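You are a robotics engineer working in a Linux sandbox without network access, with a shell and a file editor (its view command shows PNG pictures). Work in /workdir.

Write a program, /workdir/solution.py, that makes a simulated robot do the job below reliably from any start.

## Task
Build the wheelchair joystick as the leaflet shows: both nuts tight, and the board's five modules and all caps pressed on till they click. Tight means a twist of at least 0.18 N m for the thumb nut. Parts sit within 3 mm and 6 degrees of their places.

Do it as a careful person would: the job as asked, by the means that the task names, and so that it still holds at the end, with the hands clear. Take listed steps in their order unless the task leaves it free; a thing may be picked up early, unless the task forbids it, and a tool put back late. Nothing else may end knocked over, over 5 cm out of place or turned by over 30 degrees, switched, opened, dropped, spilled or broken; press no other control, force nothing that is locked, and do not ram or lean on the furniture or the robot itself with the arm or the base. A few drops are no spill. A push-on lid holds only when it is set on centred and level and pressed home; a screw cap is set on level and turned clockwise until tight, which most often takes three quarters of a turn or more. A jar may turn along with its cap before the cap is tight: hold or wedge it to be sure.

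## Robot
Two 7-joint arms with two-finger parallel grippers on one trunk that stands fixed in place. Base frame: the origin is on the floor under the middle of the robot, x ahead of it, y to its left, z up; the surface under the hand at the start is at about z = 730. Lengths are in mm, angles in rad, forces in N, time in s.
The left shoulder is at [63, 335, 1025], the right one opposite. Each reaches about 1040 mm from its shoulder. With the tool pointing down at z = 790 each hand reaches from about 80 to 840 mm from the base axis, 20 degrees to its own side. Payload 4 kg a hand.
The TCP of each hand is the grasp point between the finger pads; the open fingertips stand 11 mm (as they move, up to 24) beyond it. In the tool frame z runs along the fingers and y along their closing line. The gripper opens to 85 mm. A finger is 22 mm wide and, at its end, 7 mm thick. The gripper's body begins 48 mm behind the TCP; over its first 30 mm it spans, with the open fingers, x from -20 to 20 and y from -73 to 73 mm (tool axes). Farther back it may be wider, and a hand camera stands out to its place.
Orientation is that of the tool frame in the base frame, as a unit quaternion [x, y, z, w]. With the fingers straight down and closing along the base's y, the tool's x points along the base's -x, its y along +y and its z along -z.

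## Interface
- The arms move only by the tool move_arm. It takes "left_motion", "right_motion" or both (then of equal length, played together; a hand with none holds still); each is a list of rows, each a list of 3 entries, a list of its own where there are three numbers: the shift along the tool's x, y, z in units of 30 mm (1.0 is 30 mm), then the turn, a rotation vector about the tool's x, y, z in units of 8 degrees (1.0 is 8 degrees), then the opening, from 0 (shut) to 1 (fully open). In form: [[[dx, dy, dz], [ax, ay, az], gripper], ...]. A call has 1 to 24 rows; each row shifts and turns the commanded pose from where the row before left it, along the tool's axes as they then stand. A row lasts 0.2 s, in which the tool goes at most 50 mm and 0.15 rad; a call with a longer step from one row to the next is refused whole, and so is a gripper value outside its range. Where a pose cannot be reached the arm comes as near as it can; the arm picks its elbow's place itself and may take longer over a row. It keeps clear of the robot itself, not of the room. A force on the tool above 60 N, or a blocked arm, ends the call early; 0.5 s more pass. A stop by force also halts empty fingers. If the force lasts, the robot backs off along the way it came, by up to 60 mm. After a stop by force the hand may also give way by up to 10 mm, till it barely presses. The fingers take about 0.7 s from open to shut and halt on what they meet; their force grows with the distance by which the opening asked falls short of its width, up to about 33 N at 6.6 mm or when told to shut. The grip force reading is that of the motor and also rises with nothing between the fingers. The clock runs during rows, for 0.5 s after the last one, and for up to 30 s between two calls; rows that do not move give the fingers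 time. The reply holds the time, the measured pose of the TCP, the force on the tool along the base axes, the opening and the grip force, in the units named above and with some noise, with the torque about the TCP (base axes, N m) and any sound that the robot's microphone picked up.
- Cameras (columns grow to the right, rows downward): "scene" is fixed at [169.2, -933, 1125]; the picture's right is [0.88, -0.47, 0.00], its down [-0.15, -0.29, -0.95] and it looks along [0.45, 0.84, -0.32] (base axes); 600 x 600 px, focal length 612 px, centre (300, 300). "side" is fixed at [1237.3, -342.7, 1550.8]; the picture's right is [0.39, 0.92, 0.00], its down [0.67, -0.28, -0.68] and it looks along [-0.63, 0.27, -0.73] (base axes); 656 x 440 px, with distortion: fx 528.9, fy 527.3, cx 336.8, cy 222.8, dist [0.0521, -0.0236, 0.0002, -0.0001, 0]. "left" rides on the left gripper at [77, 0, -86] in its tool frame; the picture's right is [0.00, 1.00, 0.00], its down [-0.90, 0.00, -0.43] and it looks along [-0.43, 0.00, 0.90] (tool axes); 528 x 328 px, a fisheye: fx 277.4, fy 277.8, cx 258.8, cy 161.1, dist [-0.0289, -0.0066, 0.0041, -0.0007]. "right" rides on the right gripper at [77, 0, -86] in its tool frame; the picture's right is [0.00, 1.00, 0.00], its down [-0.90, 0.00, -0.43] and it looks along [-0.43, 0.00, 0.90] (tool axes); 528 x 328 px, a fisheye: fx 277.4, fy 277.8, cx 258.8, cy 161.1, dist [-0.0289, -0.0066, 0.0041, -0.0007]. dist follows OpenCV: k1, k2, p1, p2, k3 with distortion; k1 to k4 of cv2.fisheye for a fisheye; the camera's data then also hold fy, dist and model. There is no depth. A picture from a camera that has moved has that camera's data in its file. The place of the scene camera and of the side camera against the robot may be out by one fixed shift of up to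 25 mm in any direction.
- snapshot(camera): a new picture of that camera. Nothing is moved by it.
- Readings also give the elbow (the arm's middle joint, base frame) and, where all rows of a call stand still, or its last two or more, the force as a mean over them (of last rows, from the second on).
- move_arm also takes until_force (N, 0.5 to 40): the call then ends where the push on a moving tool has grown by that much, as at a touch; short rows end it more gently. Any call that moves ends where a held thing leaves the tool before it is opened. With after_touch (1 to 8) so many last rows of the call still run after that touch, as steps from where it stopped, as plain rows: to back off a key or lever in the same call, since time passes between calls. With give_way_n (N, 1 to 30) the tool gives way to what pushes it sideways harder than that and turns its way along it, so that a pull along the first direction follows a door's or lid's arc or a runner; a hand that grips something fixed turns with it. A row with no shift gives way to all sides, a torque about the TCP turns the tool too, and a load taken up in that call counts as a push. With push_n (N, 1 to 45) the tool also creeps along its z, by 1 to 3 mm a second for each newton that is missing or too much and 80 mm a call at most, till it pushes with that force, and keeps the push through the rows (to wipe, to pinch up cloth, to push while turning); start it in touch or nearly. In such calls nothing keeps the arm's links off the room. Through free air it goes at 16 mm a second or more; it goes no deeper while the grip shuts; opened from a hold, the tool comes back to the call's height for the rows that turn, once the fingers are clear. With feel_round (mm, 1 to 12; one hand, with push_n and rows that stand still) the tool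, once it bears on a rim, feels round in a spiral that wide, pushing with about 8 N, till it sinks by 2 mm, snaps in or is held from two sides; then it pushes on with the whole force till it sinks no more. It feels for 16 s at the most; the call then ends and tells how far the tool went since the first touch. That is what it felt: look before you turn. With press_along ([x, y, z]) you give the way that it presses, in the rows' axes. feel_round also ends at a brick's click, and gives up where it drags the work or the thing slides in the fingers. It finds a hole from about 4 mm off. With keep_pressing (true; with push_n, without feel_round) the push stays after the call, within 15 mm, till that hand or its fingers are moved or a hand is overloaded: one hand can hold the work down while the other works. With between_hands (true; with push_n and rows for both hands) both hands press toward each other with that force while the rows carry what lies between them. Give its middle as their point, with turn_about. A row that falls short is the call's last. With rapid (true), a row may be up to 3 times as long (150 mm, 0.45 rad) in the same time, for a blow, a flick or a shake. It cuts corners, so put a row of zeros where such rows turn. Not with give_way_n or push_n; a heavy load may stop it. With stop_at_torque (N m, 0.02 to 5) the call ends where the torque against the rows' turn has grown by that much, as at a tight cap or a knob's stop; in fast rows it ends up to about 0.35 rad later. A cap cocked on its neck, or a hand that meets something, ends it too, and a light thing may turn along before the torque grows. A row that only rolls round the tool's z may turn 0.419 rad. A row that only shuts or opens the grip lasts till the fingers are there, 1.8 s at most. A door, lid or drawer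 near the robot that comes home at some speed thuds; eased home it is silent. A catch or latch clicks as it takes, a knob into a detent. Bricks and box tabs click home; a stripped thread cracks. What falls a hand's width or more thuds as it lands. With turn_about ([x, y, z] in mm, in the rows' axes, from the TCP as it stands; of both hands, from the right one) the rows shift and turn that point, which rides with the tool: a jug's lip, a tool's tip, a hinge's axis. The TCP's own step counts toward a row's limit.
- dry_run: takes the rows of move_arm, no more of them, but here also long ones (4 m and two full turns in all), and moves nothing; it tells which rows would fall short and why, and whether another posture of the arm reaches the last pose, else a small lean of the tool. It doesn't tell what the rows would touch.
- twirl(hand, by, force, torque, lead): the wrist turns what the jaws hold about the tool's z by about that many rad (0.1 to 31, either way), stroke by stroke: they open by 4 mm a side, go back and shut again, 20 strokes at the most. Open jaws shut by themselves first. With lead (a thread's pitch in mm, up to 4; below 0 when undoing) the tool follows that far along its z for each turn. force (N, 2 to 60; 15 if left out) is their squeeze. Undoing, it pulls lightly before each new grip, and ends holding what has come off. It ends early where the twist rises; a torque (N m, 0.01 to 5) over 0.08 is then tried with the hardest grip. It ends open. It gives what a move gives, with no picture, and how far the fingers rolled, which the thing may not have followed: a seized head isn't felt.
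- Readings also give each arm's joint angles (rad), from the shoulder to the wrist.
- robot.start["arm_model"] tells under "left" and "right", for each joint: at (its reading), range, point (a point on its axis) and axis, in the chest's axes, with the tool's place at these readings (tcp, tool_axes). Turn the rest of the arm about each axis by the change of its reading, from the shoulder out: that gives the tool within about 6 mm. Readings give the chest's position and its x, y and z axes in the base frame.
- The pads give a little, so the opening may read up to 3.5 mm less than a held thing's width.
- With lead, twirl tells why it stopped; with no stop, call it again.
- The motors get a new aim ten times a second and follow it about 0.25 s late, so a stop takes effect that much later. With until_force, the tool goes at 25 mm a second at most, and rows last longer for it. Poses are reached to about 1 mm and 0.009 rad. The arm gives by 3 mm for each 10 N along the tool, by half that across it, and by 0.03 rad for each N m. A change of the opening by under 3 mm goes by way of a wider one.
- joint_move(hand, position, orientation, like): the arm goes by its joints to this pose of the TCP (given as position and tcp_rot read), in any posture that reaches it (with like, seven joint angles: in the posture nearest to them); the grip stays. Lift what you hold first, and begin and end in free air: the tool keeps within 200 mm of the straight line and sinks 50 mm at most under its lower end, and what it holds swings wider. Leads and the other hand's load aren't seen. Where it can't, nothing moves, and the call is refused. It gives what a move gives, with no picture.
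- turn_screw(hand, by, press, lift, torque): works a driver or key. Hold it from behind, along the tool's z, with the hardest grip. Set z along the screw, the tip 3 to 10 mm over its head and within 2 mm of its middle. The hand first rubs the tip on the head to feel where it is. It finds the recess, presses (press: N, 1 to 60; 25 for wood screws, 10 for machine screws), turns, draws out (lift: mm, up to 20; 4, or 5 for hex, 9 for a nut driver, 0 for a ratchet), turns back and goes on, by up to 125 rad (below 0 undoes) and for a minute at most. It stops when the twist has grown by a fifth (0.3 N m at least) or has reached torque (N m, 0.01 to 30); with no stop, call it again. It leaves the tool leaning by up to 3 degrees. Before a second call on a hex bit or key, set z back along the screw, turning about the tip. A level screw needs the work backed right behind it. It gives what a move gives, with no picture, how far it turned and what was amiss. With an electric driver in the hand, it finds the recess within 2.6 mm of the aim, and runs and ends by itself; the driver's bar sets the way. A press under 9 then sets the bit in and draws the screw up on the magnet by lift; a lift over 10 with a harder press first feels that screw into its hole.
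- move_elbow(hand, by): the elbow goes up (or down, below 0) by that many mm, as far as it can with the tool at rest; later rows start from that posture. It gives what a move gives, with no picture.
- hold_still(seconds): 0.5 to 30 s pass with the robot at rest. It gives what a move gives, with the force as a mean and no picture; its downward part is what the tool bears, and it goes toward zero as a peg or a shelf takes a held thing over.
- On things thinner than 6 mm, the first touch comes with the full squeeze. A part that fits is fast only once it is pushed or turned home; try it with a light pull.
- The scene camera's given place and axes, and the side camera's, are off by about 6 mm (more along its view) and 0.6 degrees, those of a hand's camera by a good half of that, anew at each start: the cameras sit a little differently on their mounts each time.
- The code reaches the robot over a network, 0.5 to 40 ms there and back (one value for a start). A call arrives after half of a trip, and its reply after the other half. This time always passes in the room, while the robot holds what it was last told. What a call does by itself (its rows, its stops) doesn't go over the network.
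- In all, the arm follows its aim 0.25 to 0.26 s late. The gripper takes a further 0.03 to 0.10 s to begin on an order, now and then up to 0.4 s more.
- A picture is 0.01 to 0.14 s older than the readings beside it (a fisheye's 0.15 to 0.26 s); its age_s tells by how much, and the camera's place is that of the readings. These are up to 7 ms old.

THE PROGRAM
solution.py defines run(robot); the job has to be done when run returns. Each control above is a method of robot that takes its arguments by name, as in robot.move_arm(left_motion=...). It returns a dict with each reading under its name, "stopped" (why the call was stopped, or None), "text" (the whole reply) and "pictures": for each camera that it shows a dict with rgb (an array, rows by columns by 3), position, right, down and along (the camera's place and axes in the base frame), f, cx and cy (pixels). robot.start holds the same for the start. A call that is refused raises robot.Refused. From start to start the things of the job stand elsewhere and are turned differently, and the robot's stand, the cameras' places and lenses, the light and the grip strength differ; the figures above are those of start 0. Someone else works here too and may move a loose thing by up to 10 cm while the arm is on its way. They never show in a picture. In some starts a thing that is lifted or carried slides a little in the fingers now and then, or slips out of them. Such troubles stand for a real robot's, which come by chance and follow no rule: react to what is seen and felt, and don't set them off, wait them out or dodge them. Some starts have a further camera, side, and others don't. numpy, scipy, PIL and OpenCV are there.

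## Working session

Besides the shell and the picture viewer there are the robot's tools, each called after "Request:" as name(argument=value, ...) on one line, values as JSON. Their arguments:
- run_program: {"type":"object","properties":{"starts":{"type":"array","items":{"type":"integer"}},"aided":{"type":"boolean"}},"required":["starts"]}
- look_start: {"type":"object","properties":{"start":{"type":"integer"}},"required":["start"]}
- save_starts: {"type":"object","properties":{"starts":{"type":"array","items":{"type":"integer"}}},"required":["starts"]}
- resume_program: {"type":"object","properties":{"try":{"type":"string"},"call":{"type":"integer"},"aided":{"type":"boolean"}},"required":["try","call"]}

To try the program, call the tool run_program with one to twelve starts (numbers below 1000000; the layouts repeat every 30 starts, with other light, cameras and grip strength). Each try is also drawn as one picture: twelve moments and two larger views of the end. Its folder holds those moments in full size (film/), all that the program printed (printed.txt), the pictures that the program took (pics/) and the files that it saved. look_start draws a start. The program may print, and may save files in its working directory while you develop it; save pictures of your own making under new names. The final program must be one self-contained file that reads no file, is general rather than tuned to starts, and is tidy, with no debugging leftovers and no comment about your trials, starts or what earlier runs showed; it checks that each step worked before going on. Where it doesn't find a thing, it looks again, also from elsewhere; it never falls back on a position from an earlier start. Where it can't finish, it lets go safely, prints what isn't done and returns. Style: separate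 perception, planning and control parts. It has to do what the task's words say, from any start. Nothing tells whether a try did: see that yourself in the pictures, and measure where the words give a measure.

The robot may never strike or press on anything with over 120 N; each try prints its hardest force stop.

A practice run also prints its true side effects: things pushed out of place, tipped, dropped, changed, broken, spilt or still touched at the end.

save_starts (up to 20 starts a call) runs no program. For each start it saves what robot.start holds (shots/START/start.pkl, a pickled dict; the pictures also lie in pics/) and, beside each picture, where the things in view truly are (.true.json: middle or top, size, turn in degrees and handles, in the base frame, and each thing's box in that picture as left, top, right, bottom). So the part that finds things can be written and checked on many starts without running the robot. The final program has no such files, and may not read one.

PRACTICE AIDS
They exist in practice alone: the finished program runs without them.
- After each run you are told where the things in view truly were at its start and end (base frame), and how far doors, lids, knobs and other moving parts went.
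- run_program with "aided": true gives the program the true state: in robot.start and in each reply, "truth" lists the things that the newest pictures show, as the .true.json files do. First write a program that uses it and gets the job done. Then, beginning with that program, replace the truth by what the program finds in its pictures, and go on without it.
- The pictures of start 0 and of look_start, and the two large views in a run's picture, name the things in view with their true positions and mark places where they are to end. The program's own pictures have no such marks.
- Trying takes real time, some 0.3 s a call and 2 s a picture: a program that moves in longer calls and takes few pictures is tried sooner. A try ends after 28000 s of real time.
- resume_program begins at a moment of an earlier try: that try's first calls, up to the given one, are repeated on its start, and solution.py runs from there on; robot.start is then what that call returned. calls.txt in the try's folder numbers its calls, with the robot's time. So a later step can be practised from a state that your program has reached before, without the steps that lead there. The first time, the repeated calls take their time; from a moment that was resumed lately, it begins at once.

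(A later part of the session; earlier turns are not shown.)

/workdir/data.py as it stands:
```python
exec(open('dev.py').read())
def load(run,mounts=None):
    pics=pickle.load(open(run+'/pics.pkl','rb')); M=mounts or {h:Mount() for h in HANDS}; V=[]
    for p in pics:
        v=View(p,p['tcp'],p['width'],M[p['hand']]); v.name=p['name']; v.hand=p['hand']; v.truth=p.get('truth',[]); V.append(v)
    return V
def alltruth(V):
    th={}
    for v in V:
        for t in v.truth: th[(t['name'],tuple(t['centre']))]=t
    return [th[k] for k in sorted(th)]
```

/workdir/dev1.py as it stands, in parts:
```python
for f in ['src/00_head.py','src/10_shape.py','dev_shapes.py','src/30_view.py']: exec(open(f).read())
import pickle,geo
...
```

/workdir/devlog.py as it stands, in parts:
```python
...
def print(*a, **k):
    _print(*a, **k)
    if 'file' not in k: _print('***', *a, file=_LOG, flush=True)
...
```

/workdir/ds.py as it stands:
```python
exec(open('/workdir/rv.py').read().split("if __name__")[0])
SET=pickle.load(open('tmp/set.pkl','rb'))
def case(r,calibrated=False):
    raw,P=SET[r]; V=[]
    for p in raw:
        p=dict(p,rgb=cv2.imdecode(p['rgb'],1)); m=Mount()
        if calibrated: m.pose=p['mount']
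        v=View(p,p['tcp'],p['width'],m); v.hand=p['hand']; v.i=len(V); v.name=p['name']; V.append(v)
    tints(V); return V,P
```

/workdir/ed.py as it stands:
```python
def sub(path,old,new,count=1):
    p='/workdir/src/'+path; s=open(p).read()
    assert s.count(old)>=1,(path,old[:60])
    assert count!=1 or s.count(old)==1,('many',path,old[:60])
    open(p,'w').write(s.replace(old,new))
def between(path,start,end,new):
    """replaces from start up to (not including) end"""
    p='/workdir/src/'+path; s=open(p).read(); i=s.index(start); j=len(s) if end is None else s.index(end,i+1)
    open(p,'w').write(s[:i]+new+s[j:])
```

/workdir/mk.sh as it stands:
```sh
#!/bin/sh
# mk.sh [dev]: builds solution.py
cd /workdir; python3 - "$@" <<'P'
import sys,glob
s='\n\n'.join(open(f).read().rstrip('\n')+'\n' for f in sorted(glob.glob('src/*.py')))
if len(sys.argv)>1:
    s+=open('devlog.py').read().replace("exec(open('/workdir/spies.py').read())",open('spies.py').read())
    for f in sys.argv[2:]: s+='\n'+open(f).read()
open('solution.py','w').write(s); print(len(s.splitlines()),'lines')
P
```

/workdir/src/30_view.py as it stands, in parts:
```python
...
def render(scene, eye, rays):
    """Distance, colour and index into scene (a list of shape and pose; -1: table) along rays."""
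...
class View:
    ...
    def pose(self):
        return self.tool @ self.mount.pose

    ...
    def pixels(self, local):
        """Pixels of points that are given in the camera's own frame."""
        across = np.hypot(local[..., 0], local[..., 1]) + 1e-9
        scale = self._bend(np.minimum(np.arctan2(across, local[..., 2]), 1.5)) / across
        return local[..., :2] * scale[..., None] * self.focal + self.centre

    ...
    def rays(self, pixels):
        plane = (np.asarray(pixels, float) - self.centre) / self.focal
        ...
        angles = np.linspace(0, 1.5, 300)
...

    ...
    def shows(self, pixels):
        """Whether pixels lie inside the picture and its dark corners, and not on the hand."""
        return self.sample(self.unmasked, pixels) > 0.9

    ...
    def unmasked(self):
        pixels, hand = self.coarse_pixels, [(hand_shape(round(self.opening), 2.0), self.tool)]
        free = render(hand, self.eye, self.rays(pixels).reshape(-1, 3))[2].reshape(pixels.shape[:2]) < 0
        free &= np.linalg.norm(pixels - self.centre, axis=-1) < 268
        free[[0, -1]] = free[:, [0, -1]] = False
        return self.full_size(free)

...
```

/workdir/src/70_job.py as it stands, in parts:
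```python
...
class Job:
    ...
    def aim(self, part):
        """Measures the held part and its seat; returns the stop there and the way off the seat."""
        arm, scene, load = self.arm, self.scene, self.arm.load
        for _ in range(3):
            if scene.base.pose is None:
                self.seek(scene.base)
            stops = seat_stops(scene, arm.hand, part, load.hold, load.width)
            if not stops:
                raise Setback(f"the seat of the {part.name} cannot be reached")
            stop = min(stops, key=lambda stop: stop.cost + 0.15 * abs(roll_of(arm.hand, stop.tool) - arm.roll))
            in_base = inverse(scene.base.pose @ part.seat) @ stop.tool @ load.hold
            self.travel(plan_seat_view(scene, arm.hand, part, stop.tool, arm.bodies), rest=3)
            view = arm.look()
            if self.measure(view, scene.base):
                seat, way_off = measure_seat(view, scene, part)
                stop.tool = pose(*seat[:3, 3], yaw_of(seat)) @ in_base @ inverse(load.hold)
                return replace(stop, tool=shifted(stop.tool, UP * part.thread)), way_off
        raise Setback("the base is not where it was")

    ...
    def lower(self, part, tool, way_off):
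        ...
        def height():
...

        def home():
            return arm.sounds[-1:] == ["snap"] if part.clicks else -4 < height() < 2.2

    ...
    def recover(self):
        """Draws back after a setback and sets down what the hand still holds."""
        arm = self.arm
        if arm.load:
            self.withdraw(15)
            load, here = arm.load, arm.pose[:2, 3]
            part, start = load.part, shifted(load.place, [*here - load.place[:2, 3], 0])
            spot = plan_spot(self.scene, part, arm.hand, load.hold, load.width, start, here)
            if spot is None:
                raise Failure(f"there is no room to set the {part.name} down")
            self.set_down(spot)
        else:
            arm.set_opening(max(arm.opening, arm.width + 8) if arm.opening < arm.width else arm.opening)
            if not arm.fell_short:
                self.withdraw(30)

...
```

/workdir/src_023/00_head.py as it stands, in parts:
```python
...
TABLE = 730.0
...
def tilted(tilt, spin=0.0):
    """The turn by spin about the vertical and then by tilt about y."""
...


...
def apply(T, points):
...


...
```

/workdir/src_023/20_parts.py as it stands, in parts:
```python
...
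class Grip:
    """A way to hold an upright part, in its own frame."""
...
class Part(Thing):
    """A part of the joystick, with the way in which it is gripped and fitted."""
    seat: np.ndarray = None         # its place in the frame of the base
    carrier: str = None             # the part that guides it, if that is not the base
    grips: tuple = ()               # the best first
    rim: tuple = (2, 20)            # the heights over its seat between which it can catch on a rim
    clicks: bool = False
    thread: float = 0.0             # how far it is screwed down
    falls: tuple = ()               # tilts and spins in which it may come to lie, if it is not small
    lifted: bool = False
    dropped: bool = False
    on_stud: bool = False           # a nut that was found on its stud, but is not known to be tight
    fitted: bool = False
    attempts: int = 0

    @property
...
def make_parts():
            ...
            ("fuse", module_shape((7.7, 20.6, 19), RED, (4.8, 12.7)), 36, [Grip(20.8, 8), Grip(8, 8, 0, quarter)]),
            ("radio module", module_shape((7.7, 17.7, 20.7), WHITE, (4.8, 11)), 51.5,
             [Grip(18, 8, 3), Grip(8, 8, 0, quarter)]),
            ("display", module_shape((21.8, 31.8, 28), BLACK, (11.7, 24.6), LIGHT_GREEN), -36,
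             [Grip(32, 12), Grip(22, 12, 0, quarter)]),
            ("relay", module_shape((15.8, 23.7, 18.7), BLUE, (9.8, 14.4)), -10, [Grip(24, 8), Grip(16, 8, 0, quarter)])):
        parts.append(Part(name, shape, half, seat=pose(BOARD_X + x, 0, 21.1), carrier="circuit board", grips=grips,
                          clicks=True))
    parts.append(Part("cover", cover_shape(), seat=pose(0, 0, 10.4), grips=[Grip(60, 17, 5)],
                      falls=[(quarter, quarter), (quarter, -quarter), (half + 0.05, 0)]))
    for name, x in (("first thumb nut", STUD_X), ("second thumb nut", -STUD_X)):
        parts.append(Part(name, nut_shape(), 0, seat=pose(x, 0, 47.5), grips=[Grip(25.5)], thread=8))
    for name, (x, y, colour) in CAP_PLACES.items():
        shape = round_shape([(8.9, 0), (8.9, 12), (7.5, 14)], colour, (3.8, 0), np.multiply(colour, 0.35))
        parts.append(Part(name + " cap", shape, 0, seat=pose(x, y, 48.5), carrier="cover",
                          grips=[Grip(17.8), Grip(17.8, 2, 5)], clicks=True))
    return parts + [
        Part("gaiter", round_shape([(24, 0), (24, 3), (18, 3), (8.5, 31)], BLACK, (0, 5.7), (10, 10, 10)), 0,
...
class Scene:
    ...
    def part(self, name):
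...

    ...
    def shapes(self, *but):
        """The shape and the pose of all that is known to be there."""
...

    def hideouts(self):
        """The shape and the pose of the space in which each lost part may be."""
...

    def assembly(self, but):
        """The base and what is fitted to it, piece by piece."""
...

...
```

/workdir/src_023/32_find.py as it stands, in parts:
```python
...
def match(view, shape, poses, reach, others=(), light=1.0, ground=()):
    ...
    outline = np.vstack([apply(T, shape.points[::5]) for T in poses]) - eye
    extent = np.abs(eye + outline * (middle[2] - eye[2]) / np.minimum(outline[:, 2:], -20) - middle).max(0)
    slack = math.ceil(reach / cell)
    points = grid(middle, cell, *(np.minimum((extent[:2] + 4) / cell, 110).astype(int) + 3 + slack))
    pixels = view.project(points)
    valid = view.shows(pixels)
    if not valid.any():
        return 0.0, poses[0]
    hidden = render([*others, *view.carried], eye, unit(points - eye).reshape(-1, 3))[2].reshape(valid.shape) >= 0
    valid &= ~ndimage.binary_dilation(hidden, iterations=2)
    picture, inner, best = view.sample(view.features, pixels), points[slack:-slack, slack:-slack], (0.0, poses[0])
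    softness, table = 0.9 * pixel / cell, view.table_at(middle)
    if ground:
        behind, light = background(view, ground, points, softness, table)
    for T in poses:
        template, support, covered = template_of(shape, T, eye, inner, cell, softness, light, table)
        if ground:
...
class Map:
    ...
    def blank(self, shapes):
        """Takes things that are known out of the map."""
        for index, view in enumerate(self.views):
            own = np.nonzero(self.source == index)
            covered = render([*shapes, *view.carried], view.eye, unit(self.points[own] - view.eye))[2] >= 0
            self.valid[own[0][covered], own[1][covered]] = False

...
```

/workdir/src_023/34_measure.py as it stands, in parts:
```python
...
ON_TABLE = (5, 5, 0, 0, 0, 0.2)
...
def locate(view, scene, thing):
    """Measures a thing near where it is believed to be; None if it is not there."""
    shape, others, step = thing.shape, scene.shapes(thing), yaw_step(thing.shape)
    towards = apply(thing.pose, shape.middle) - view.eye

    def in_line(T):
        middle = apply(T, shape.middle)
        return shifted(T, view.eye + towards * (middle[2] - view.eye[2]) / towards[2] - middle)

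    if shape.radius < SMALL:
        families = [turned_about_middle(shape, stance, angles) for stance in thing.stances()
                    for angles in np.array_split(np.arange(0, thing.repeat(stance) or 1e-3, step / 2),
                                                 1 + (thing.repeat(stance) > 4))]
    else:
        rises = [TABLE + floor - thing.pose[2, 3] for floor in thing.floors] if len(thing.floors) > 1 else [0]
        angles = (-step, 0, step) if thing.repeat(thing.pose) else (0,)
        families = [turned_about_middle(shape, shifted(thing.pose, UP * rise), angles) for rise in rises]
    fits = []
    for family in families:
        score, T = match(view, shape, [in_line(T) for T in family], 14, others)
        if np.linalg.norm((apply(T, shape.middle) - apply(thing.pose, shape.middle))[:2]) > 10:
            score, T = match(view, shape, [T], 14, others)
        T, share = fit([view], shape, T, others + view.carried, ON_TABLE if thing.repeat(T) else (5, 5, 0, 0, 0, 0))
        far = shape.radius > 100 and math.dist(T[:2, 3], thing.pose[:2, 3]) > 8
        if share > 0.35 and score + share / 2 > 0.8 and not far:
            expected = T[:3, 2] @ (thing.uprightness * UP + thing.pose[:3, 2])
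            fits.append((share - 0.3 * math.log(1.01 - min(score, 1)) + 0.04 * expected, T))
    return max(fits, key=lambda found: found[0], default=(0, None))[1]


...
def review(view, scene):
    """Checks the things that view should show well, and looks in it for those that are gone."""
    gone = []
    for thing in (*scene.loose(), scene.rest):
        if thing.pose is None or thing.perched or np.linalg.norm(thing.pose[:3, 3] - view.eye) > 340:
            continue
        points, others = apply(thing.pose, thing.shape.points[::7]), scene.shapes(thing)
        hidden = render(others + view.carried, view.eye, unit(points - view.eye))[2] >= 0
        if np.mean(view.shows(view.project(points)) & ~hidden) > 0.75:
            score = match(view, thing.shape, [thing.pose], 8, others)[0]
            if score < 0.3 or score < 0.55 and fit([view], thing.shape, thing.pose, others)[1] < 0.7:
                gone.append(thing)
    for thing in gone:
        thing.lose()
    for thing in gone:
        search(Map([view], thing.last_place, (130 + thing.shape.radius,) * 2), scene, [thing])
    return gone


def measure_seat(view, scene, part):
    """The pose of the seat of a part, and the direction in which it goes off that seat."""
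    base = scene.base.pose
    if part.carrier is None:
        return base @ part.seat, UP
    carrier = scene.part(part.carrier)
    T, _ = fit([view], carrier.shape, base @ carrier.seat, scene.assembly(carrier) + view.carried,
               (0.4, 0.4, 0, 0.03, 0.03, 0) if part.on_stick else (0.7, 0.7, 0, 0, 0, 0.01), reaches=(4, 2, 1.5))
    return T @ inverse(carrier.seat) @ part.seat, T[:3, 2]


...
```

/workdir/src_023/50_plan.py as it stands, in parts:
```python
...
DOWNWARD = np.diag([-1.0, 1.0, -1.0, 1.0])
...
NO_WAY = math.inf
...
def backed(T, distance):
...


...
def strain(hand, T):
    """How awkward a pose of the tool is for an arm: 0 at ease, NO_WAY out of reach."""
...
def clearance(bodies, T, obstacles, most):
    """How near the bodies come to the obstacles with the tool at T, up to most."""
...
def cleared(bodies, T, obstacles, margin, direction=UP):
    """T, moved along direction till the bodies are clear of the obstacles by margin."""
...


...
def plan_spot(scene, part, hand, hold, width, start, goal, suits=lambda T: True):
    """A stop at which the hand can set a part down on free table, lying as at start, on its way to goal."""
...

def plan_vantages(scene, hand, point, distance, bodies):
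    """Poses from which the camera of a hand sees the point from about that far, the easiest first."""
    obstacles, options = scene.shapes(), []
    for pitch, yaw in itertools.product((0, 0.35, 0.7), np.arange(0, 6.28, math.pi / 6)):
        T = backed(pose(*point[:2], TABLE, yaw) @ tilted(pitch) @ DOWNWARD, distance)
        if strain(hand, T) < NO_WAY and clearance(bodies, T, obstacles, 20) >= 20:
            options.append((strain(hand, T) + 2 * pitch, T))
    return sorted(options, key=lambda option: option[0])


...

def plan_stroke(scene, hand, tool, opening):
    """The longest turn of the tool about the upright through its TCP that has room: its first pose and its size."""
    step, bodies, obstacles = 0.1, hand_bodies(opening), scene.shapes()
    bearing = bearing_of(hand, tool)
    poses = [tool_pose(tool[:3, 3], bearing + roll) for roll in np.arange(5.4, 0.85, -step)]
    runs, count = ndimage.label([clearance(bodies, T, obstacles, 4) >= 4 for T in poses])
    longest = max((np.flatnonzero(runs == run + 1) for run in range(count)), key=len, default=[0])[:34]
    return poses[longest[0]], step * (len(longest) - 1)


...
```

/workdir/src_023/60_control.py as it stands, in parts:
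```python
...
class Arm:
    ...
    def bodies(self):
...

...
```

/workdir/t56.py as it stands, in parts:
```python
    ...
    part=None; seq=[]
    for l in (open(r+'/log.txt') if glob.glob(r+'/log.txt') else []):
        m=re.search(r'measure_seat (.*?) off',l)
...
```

```bash
cd /workdir; export OMP_NUM_THREADS=1 OPENBLAS_NUM_THREADS=1; cat > e1.py <<'EOF'
from ed import *
sub('30_view.py','''        """Whether pixels lie inside the picture and its dark corners, and not on the hand."""''','''        """Whether pixels lie inside the picture and its dark corners, and not on the hand or what it carries."""''')
sub('30_view.py','''        free = render(hand, self.eye, self.rays(pixels).reshape(-1, 3))[2].reshape(pixels.shape[:2]) < 0
''','''        owner = render(hand + self.carried, self.eye, self.rays(pixels).reshape(-1, 3))[2].reshape(pixels.shape[:2])
        free = (owner < 0) & ~ndimage.binary_dilation(owner > 0, iterations=2)
''')
sub('32_find.py','render([*others, *view.carried], eye,','render(others, eye,')
sub('32_find.py','render([*shapes, *view.carried], view.eye,','render(shapes, view.eye,')
sub('34_measure.py','others + view.carried, ON_TABLE','others, ON_TABLE')
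sub('34_measure.py','render(others + view.carried, view.eye','render(others, view.eye')
sub('34_measure.py','scene.assembly(carrier) + view.carried,','scene.assembly(carrier),')
between('50_plan.py','def plan_vantages','def plan_stroke','''def load_extent(bodies):
    """How far a held part stands out along the tool's x and y; nothing if none is held."""
    return np.abs(np.vstack([apply(hold, shape.corners) for shape, hold in bodies[2:]] or [np.zeros(3)])).max(0)[:2]


def plan_vantages(scene, hand, point, distance, bodies):
    """Poses from which the camera of a hand sees the point from about that far, the easiest first."""
    obstacles, options, half_x = scene.shapes(), [], load_extent(bodies)[0]
    sides = (1.4 * half_x, -1.4 * half_x) if half_x > 40 else (0,)
    for pitch, yaw, side in itertools.product((0, 0.35, 0.7), np.arange(0, 6.28, math.pi / 6), sides):
        T = backed(pose(*point[:2], TABLE, yaw) @ tilted(pitch) @ DOWNWARD, distance) @ pose(0, side)
        if strain(hand, T) < NO_WAY and clearance(bodies, T, obstacles, 20) >= 20:
            options.append((strain(hand, T) + 2 * pitch, T))
    return sorted(options, key=lambda option: option[0])


def plan_seat_view(scene, hand, tool, bodies):
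    """A pose near a seat, where the tool will be, from which the camera sees it past the held part."""
    half_x, half_y = load_extent(bodies)
    shifts = [(0, side * (half_y + 50 + 0.35 * half_x)) for side in (1, -1)]
    options = []
    for penalty, (dx, dy) in zip((1, 1, 0, 2), shifts + [(-half_x - 18, 0), (0, 0)] * int(half_x < 40)):
        T = cleared(bodies, backed(tool, 25) @ pose(dx, dy), scene.shapes(), 24)
        T[2, 3] = max(T[2, 3], TABLE + 3 * half_x ** 0.8)
        options.append((penalty + min(strain(hand, T), 10), T))
    return min(options, key=lambda option: option[0])[1]


''')
sub('70_job.py','plan_seat_view(scene, arm.hand, part, stop.tool, arm.bodies)','plan_seat_view(scene, arm.hand, stop.tool, arm.bodies)')
sub('70_job.py','''            spot = plan_spot(self.scene, part, arm.hand, load.hold, load.width, start, here)
''','''            wish = self.scene, part, arm.hand, load.hold, load.width, start, here
            spot = (plan_spot(*wish, lambda T: clearance([(part.shape, pose())], T, self.scene.hideouts(), 1) >= 1)
                    or plan_spot(*wish))
''')
sub('20_parts.py','''    clicks: bool = False
''','''    slack: float = 2.2              # how much higher than planned the hand may stop with the part home
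    clicks: bool = False
''')
sub('20_parts.py','''grips=[Grip(60, 17, 5)],
''','''grips=[Grip(60, 17, 5)], slack=7,
''')
sub('70_job.py','-4 < height() < 2.2','-4 < height() < part.slack')
EOF
python3 e1.py; grep -n "plan_seat_view\|plan_vantages" *.py | grep -v solution; cat spies.py | head -40; cat x3.py; cat fake.py | head -80
```

```text
e1.py:12:between('50_plan.py','def plan_vantages','def plan_stroke','''def load_extent(bodies):
e1.py:17:def plan_vantages(scene, hand, point, distance, bodies):
e1.py:28:def plan_seat_view(scene, hand, tool, bodies):
e1.py:41:sub('70_job.py','plan_seat_view(scene, arm.hand, part, stop.tool, arm.bodies)','plan_seat_view(scene, arm.hand, stop.tool, arm.bodies)')
x2.py:3:    T = min(plan_vantages(self.scene, arm.hand, part.pose[:3, 3], 87, arm.bodies), key=lambda v: v[0] + 0.2 * abs(roll_of(arm.hand, v[1]) - arm.roll))[1]
_spy('locate', lambda T, view, scene, thing: '%s %s moved %s %s' % (thing.name, _p(T), '' if T is None else _f((T - thing.pose)[:2, 3]), _true(T)))
_spy('calibrate', lambda r, views, things: 'residual %.2f mount %s %s' % (r, _f((inverse(Mount().pose) @ views[0].mount.pose)[:3, 3]), _f(np.degrees(turn_of(inverse(Mount().pose) @ views[0].mount.pose)), 2)))
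_spy('review', lambda gone, *a: [t.name for t in gone])
_spy('search', lambda r, table, scene, wanted, *a: ''.join('\n        %s %s %s' % (t.name, _p(t.pose), _true(t.pose)) for t in wanted) if len(wanted) < 4 else 'missing %s' % [t.name for t in wanted if t.pose is None])
_spy('measure_seat', lambda r, view, scene, part: '%s off %s %s' % (part.name, _f((inverse(scene.base.pose @ part.seat) @ r[0])[:3, 3], 2), _p(r[0])))
_spy('plan_transfer', lambda t, scene, part, a: part.name + (' none' if t is None else ' %s cost %.1f open %.1f %s' % (t.hand, t.pick.cost, t.pick.opening, 'ferry to ' + _f(t.spot.tool[:2, 3], 0) if t.spot else '')))
_spy('plan_stroke', lambda r, *a: '%.2f' % r[1])
_spy('still_there', lambda r, view, scene, part: '%s %s score %.2f off %s' % (part.name, r, *(lambda m: (m[0], _f((m[1] - part.pose)[:2, 3])))(match(view, part.shape, [part.pose], 8, scene.shapes(part), light=0.8))))
_spy('on_its_seat', lambda r, views, scene, part: '%s %s' % (part.name, r))
_spy('find_perched', lambda r, views, scene, part: '%s score %.2f middle %s %s TRUE %s' % (part.name, r[0], _f(apply(r[1], part.shape.middle)), _p(r[1]), _truth_of(part)))
def _truth_of(part):
    key = part.name.replace('first ', '').replace('second ', '')
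    return [(_f(t['centre'], 0), t['foot_top_z'], t['yaw'], t['tilt']) for t in _S.get('truth') or [] if t['name'].endswith(key) or t['name'].startswith(key) and key not in ('gaiter', 'handle')]
_spy('measure_turned', lambda T, view, scene, part: '%s %s' % (part.name, _p(inverse(scene.base.pose @ part.seat) @ T)))
# drop tests: the fingers are opened at a random point over the assembly
_BASES = {0: (645, -92), 1: (614, -35), 2: (650, -119), 3: (654, -46), 4: (583, -76), 5: (503, 45), 6: (515, -170), 7: (618, -103), 8: (506, -24), 9: (450, 65), 10: (583, 61), 11: (443, 77), 12: (543, -17), 13: (492, 12), 14: (459, 4), 15: (562, -78), 16: (422, -101), 17: (678, -178), 18: (743, 30), 19: (466, 79), 20: (414, -137), 21: (613, 98), 22: (634, -74), 23: (564, 22), 24: (504, 110), 25: (574, 18), 26: (513, 29), 27: (604, 98), 28: (515, -60), 29: (518, -36)}
_A1 = [('stick unit', 2), ('centring cone', 2), ('circuit board', 3)]
_A2 = [('stick unit', 0), ('circuit board', 1), ('buzzer', 1), ('fuse', 1), ('radio module', 1), ('display', 1), ('relay', 1)]
_B1 = [('stick unit', 0), ('cover', 3), ('blue cap', 1), ('red cap', 1), ('green cap', 1), ('first thumb nut', 1)]
_B2 = [('stick unit', 0), ('cover', 1), ('gaiter', 2), ('gaiter ring', 1), ('handle', 2), ('handle cap', 1)]
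_LANES = {1: _A1, 4: _A1, 5: _A2, 8: _A2, 9: _A2, 10: _B1, 12: _B1, 13: _B1, 15: _B2, 23: _B2, 25: _B2, 26: _B2,
          11: _A1, 14: _A2, 19: _B1, 24: _B2, 28: _A1, 29: _B1}
_C = dict(left=0, phase=None, rng=None, tell=None)
def _caller():
    f, names = _sys._getframe(2), []
    while f: names.append(f.f_code.co_name); f = f.f_back
    return names
_play = Arm.play
def _chaos_play(self, rows, **options):
    names = _caller(); phase = 'aim' if 'aim' in names and 'travel' in names else 'high' if 'seat' in names and 'travel' in names else 'down' if 'seat' in names and 'advance' in names else None
    if self.load and _C['left'] and phase and phase == _C['phase'] and self.load.part is _C['part']:
        rng = _C['rng']; k = int(len(rows) * rng.uniform(0.75 if phase == 'aim' else 0.1, 0.95)); part = self.load.part
        if k: _play(self, rows[:k], **options)
        self.load = None; self.opening = min(85, self.width + 14)
        _play(self, [[r[0], r[1], self.opening / 85] for r in rows[k:k + 2]] + [self.row()], **options)
        _C['left'] -= 1; _C['phase'] = rng.choice(['aim', 'high', 'high', 'down']); _C['tell'] = part
        part.last_place = self.pose[:3, 3]; part.dropped = True
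        raise Setback('DROP of the %s in phase %s at %s' % (part.name, phase, _f(apply(inverse(_S['job'].scene.base.pose), part.last_place), 0)))
    return _play(self, rows, **options)
Arm.play = _chaos_play
_look = Arm.look
def _chaos_look(self):
    v = _look(self)
    if _C['tell'] is not None and _truth_of(_C['tell']):
        b = _S['job'].scene.base.pose
        print('LANDED', _truth_of(_C['tell']), 'base', _p(b), 'stick', _truth_of(_S['job'].scene.part('stick unit'))); _C['tell'] = None
    return v
Arm.look = _chaos_look
_advance = Job.advance_part
def _chaos_advance(self, part):
    if part is not _C.get('part'):
        _C.update(left=_C['drops'].pop(part.name, 0), part=part, phase=_C['rng'].choice(['aim', 'high', 'high', 'down']))
    return _advance(self, part)
Job.advance_part = _chaos_advance
def _build(self):
    self.survey(); b = self.scene.base.pose
    layout = min(_BASES, key=lambda n: math.dist(_BASES[n], b[:2, 3]))
    _C['rng'] = np.random.default_rng(int(abs(self.arm.mount.pose[0, 3]) * 1e4))
    lane = dict(_LANES.get(layout, _A1)); _C['drops'] = dict(lane); sc = self.scene; loose = sc.loose
    def waiting():
        if _sys._getframe(1).f_code.co_name == 'assemble': return [p for p in loose() if p is sc.base or p.name in lane]
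        return loose()
    sc.loose = waiting
    while True:
        try:
            self.assemble(); return
        except Failure as e:
            part = _C['part']; print('FAILURE', e)
            if part.name in ('stick unit', 'circuit board', 'cover'): return
            del lane[part.name]; part.pose = part.last_place = None
            try: self.recover()
            except (Setback, Failure): pass
Job.build = _build
"""Kinematic stand-in for the robot (development only)."""
exec(open('data.py').read())
CAM=geo.start(0)['pictures']['left']
class Refused(Exception): pass
class Fake:
    Refused=Refused
    def __init__(s,layout,poses,seed=0,events=None):
        s.rng=np.random.default_rng(seed); st=geo.start(layout); s.t=0; s.snaps=0; s.events=events or {}
        s.T={h:rigid(st[h+'_position'],Rotation.from_quat(st[h+'_tcp_rot']).as_rotvec()) for h in HANDS}
        s.roll={h:math.pi-SIDES[h]*st[h+'_joint angles'][6] for h in HANDS}
        s.roll={h:s.roll[h]+wrap(roll_of(h,s.T[h])-s.roll[h]) for h in HANDS}
        s.w={h:85. for h in HANDS}; s.held={h:None for h in HANDS}; s.torque=0
        s.sc=Scene(); s.all=s.sc.parts+[s.sc.rest,s.sc.leaflet]
        for p in s.all: p.pose=poses[p.name].copy(); p.on=False; p.angle=0; p.snapped=False
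        s.M={h:Mount() for h in HANDS}
        for h in HANDS: s.M[h].pose=s.M[h].pose@rigid(s.rng.normal(0,[1.5,1.5,3]),s.rng.normal(0,0.004,3))
        s.start=s.reply(); s.hits={}; s.carried=0; s.lifts=0
    def reply(s,stopped=None,heard=()):
        r={'stopped':stopped,'text':'\n'.join('heard: '+x for x in heard),'t':s.t,'pictures':{}}
        for h in HANDS:
            r.update({h+'_position':s.T[h][:3,3].round(1).tolist(),h+'_tcp_rot':Rotation.from_matrix(s.T[h][:3,:3]).as_quat().round(3).tolist(),h+'_gripper_width':s.w[h],
                h+'_grip_force':30.0,h+'_joint angles':[0]*5+[1.0]+[SIDES[h]*(math.pi-s.roll[h])],h+'_wrist_torque':[0,0,s.torque],h+'_wrist_force':[0,0,0]})
        return r
    def seat_of(s,p):
        for q in s.sc.parts[1:]:
            if q is p or (q.thread and p.thread):
                S=s.sc.base.pose@q.seat
                if math.dist(S[:2,3],p.pose[:2,3])<3: return S
    def support(s,p):
        S=s.seat_of(p)
        if S is not None: return S[2,3]+p.thread*(1-min(1,p.angle/38.7))
        if p.name=='circuit board' and math.dist(p.pose[:2,3],s.sc.rest.pose[:2,3])<10: return TABLE+14
        return TABLE
    def put(s,p,T):
        if p is s.sc.base:
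            for q in s.sc.parts:
                if q.on: q.pose=T@inverse(p.pose)@q.pose
        p.pose=T
    def move_arm(s,left_motion=None,right_motion=None,until_force=None,stop_at_torque=None,**kw):
        h='left' if left_motion else 'right'; rows=left_motion or right_motion; assert 1<=len(rows)<=24; heard=[]; s.t+=0.5
        for d,a,g in rows:
            d=np.array(d)*30; a=np.radians(np.array(a)*8); assert 0<=g<=1 and np.linalg.norm(d)<=50 and np.linalg.norm(a)<=(0.419 if not a[:2].any() and not d.any() else 0.15),(d,a)
            s.t+=max(0.2,np.linalg.norm(d)/25 if until_force else 0); T0=s.T[h]; T=T0@rigid(d,a)
            if s.held[h] and g*85>s.w[h]+1:
                p=s.held[h][0]; s.held[h]=None; s.torque=0; z=s.support(p)
                if p.pose[2,2]>0.9 and p.pose[2,3]-z>2: print('   FAKE dropped',p.name,p.pose[2,3]-z)
                s.put(p,pose(*p.pose[:2,3],z,yaw_of(p.pose)) if p.pose[2,2]>0.9 else shifted(p.resting(p.pose),[*p.pose[:2,3],0])); p.on=s.seat_of(p) is not None
            if not s.held[h]:
                w0=s.w[h]; s.w[h]=g*85
                for p in s.sc.parts:
                    H=inverse(T0)@p.pose
                    if np.linalg.norm(H[:3,3])>90: continue
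                    P=apply(H,p.shape.edges(apply(inverse(H),[300,0,0]))[0]); P=P[(abs(P[:,0])<11)&((abs(P[:,1])<w0/2+8)|(p.name!="handle"))&(P[:,2]<finger_tip(max(0,w0-14))-0.2)&(P[:,2]>-12)]
                    if len(P)>3 and abs(P[:,1]).max()<w0/2+1 and g*85<np.ptp(P[:,1]) and (not p.on or p.thread or np.ptp(P[:,1])>15):
                        wd=np.ptp(P[:,1]); wd=min([gr.width for gr in p.grips if abs(gr.width-wd)<(2.5 if p.name!='gaiter' else 20)] or [wd])
                        H[1,3]-=(P[:,1].max()+P[:,1].min())/2; s.held[h]=(p,H); s.w[h]=wd; p.on=False; s.lifts+=1; s.carried=0; break
            w=np.linalg.norm(wrist_of(h,T))
            if w>725 or w<250: s.hits['reach %s'%h]=round(w)
            s.roll[h]+=wrap(roll_of(h,T)-s.roll[h])
            if not -0.1<s.roll[h]<6.38: s.hits['roll %s'%h]=round(s.roll[h],2)
            s.T[h]=T; bodies=hand_bodies(s.w[h]); p=None
            if s.held[h]:
                p,H=s.held[h]; s.put(p,T@H); s.carried+=np.linalg.norm(d)
                ev=s.events.get(s.lifts)
                if ev and s.carried>ev[1]:
                    del s.events[s.lifts]
                    if ev[0]=='slip':
                        s.held[h]=None; s.w[h]=0; s.put(p,pose(*p.pose[:2,3],TABLE,yaw_of(p.pose))@(ev[2] if len(ev)>2 else np.eye(4))); print('   FAKE slip',p.name); return s.reply('the held thing left the tool')
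                    if ev[0]=='slide': s.held[h]=(p,ev[2]@H); print('   FAKE slide',p.name)
                    if ev[0]=='base': s.put(s.sc.base,s.sc.base.pose@ev[2]); print('   FAKE base moved')
                if p.thread and s.seat_of(p) is not None and not d.any() and p.pose[2,3]<s.support(p)+1:
                    p.angle+=a[2]; s.held[h]=(p,inverse(T)@shifted(p.pose,UP*(s.support(p)-p.pose[2,3]))); s.torque=0.3*(p.angle>38.7)
                    if s.torque and stop_at_torque: return s.reply('torque')
                under=s.support(p)-min(p.pose[2,3],p.pose[2,3] if p.pose[2,2]>0.95 else apply(p.pose,p.shape.points)[:,2].min())
                if under>0 and d.any() and T[2,3]<T0[2,3]:
                    s.T[h]=shifted(T,UP*under); s.put(p,s.T[h]@H)
                    if not until_force: s.hits['ram '+p.name]=under
                    elif until_force>10 and p.clicks: heard=['snap']; p.snapped=True
                    if until_force: return s.reply('force',heard)
                if s.seat_of(p) is None and p.pose[2,3]>s.support(p)+3: bodies=bodies+[(p.shape,H)]
```

```bash
cd /workdir; export OMP_NUM_THREADS=1 OPENBLAS_NUM_THREADS=1; sed -n '80,200p' fake.py; python3 -c "
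import pickle; S=pickle.load(open('tmp/set.pkl','rb')); print(list(S))"; ls mkset* t3[6-9].py 2>/dev/null; grep -l "set.pkl" *.py
```

```text
                if s.seat_of(p) is None and p.pose[2,3]>s.support(p)+3: bodies=bodies+[(p.shape,H)]
            for q in s.all:
                if q is not p and not(p is s.sc.base and q.on) and not (getattr(q,'thread',0) and q.on and s.w[h]<26) and clearance(bodies,s.T[h],[(q.shape,q.pose)],0.3)<0.3: s.hits['hit %s %s'%(q.name,p.name if p else '')]=round(s.t)
            o='left' if h=='right' else 'right'
            if np.linalg.norm((s.T[h]-s.T[o])[:2,3])<170: s.hits['arms']=round(s.t)
        return s.reply(None,heard)
    def twirl(s,hand,**kw):
        s.held[hand]=None; s.w[hand]=33; s.torque=0; return s.reply('the twist at the wrist rose to the torque asked for')
    def joint_move(s,hand,position,orientation,like):
        s.T[hand]=rigid(position,Rotation.from_quat(orientation).as_rotvec()); s.roll[hand]=roll_of(hand,s.T[hand]); return s.reply()
    def snapshot(s,camera):
        h=camera; s.snaps+=1; C=s.T[h]@Mount().pose
        pic=dict(CAM,right=C[:3,0],down=C[:3,1],along=C[:3,2],position=C[:3,3]); v=View(pic,s.T[h][:3,3],s.w[h],s.M[h])
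        sc=[(hand_shape(round(s.w[h])),s.T[h])]+[(p.shape,p.pose) for p in s.all if p is not s.sc.leaflet]+[(SHEET,s.sc.leaflet.pose)]
        im=blur(draw(v,sc)[0],0.8)*1.02+s.rng.normal(0,2,(328,528,3)); pic['rgb']=np.clip(im,0,255).astype(np.uint8)
        return {'pictures':{h:pic}}
SHEET=Shape().box((0,3),span(420),(0,297),(150,150,160)).finish()
def layout_poses(n):
    return pickle.load(open('tmp/layouts.pkl','rb'))[n]
def report(f):
    bad=[]
    for p in f.sc.parts[1:]:
        S=f.seat_of(p)
        if S is None or abs(p.pose[2,3]-S[2,3])>1 or (p.clicks and not p.snapped) or (p.period and abs(wrap(yaw_of(p.pose)-yaw_of(S),p.period))>0.05): bad.append(p.name)
    return 't %.0f snaps %d lifts %d bad %s hits %s'%(f.t,f.snaps,f.lifts,bad,f.hits)
if __name__=='__main__':
    for n in map(int,sys.argv[1:]):
        t=time.time(); f=Fake(n,layout_poses(n),n); run(f); print('LAYOUT',n,'cpu %.0f'%(time.time()-t),report(f),flush=True)
['018_60', '018_62', '018_63', '018_77', '018_78', '018_82', '018_67', '018_81', '016_4', '016_8', '016_12', '016_14', '015_7', '015_10', '013_3', '013_5', '013_6']
mkset.py
t36.py
t37.py
t38.py
t39.py
ds.py
mkset.py
```

```bash
cd /workdir; export OMP_NUM_THREADS=1 OPENBLAS_NUM_THREADS=1; cat mkset.py; cat x5.py
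```

```text
"""overview views of all runs with the best known pose of each part (from calibrated close looks)"""
exec(open('/workdir/rv.py').read().split("if __name__")[0])
import re,os
L=pickle.load(open('tmp/layouts30.pkl','rb')); out={}
if os.path.exists('tmp/set.pkl'): out=pickle.load(open('tmp/set.pkl','rb'))
CAPS={}
for r in sys.argv[1:]:
    V=views(r); n=int(r.split('_')[1])%30; P={k:T for k,T in L[n].items() if 'cap' not in k or k=='handle cap'}
    b=next(v for v in V if not v.name.split('.')[-2:] in (['overview','look'],['survey','look'])).raw['belief']
    for c in CAP_PLACES: P[c+' cap']=b[c+' cap']
    P['leaflet']=b['leaflet']
    if r=='018_62': P['yellow cap']=pose(598,-356,730)
    raw=[dict(v.raw,rgb=cv2.imencode('.png',v.raw['rgb'])[1],mount=[w for w in V if w.hand==v.hand][-1].raw['mount']) for v in V[:12]]
    out[r]=raw,P
pickle.dump(out,open('tmp/set.pkl','wb')); print(list(out))
# nut experiment: offsets, pull test, forced setbacks
_C = dict(n=0, at=None)
_start_nut = Job.start_nut
def _test_start(self, stop):
    rng = _C['rng']; a = rng.uniform(0, 6.28); size = rng.choice([0, 0.6, 1.0])
    ok = _start_nut(self, replace(stop, tool=shifted(stop.tool, (size * math.cos(a), size * math.sin(a), 0))))
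    h = self.arm.pose[2, 3] - stop.tool[2, 3]; pull = None
    if ok and rng.random() < 0.5:
        pull = self.arm.advance(shifted(self.arm.pose, 6 * UP), 1, 2.5), round(self.arm.pose[2, 3] - stop.tool[2, 3], 1)
        if not pull[0]: ok = _start_nut(self, stop)
    print('START', size, ok, 'height %.1f' % h, 'pull', pull)
    _C['n'] = 0; _C['at'] = rng.choice([1, 6, 12, 999])
    return ok
Job.start_nut = _test_start
_stroke = Job.stroke
def _test_stroke(self, *a, **k):
    _C['n'] += 1
    if _C['n'] == _C['at']: raise Setback('FORCED at stroke %d' % _C['n'])
    return _stroke(self, *a, **k)
Job.stroke = _test_stroke
def _build(self):
    self.survey(); sc = self.scene; loose = sc.loose
    _C['rng'] = np.random.default_rng(int(abs(self.arm.mount.pose[0, 3]) * 1e4))
    def waiting():
        if _sys._getframe(1).f_code.co_name == 'assemble': return [p for p in loose() if p is sc.base or p.name in ('stick unit', 'cover') or p.thread]
        return loose()
    sc.loose = waiting
    self.assemble()
Job.build = _build
```

```bash
cd /workdir; export OMP_NUM_THREADS=1 OPENBLAS_NUM_THREADS=1; grep -H "has been moved\|not where it was\|not between" runs/01[5-9]*/log.txt runs/02*/log.txt | sed 's/runs\///; s/\/log.txt//' | awk '{print $1,$4,$5,$6,$7,$8,$9}' | sort | uniq -c | head -70
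```

```text
      1 015_start10:*** base is not where it was.
      1 015_start7:*** gaiter has been moved.  
      8 016_start12:*** handle cap is not between the
      1 017_start14:*** radio module has been moved 
      1 017_start8:*** stick unit the stick unit has
      1 018_start62:*** yellow cap has been moved. 
      1 018_start63:*** cover has been moved.  
      1 018_start67:*** centring cone has been moved. 
      1 018_start81:*** centring cone has been moved. 
      1 018_start81:*** centring cone is not between the
      1 019_start62:*** circuit board has been moved. 
      1 019_start66:*** buzzer has been moved.  
      1 019_start66:*** buzzer is not between the fingers.
      3 019_start66:*** gaiter has been moved.  
      1 019_start75:*** buzzer has been moved.  
      1 019_start75:*** buzzer is not between the fingers.
      1 019_start76:*** buzzer has been moved.  
      1 019_start76:*** buzzer is not between the fingers.
      1 019_start76:*** handle cap has been moved. 
      1 020_start305:*** fuse has been moved.  
      1 020_start305:*** fuse is not between the fingers.
      8 020_start308:*** radio module is not between the
      7 020_start310:*** cover has been moved.  
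      2 020_start312:*** first thumb nut has been moved.
      1 020_start323:*** gaiter ring has been moved. 
      1 020_start323:*** gaiter ring is not between the
      1 021_start104:*** handle has been moved.  
      1 021_start114:*** blue cap has been moved. 
      1 021_start114:*** blue cap is not between the
      1 021_start118:*** blue cap has been moved. 
      1 021_start118:*** blue cap is not between the
      1 021_start161:*** second thumb nut has been moved.
      1 021_start161:*** second thumb nut is not between
      1 021_start91:*** display has been moved.  
      1 022_start100:*** base is not where it was
      1 022_start118:*** cover has been moved  
      1 023_start63:*** base is not where it was.
      1 023_start63:*** cover has been moved.  
      1 023_start95:*** cover has been moved.  
```

```bash
cd /workdir; export OMP_NUM_THREADS=1 OPENBLAS_NUM_THREADS=1; python3 mkset.py 023_118 021_118 021_91 021_161 021_98 021_95 021_119 021_100 021_102 021_104 021_114 021_115 021_116 020_308 020_323 019_79 019_69 019_83 019_80 019_60 019_75 019_87 > /dev/null; (nohup sh -c "python3 t40.py survey > tmp/reg_survey.txt 2>&1" >/dev/null 2>&1 &) ; timeout 560 python3 fake.py 1 | tail -5
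```

```text
Fitted the gaiter ring.
Fitted the handle.
Fitted the handle cap.
The joystick is built.
LAYOUT 1 cpu 276 t 873 snaps 99 lifts 69 bad [] hits {}
```

```bash
cd /workdir; cat > x6.py <<'EOF'
# the base is believed to be elsewhere while a large part is held
_C = dict(rng=None, done=set())
_seat = Job.seat
def _test_seat(self, part):
    rng = _C['rng'] = _C['rng'] or np.random.default_rng(int(abs(self.arm.mount.pose[0, 3]) * 1e4))
    if part.name in ('circuit board', 'cover', 'handle') and part.name not in _C['done']:
        _C['done'].add(part.name); a = rng.uniform(0, 6.28); d = rng.uniform(12, 22)
        self.scene.base.pose = self.scene.base.pose @ pose(d * math.cos(a), d * math.sin(a), 0, rng.uniform(-0.06, 0.06))
        print('SHIFTED belief by %.0f' % d)
    return _seat(self, part)
Job.seat = _test_seat
EOF
./mk.sh dev x6.py; cat tmp/reg_survey.txt
```

```text
2493 lines
018_60 cpu 57 ['radio module MISSING']
018_62 cpu 53 []
018_63 cpu 54 []
018_77 cpu 55 []
018_78 cpu 57 []
```

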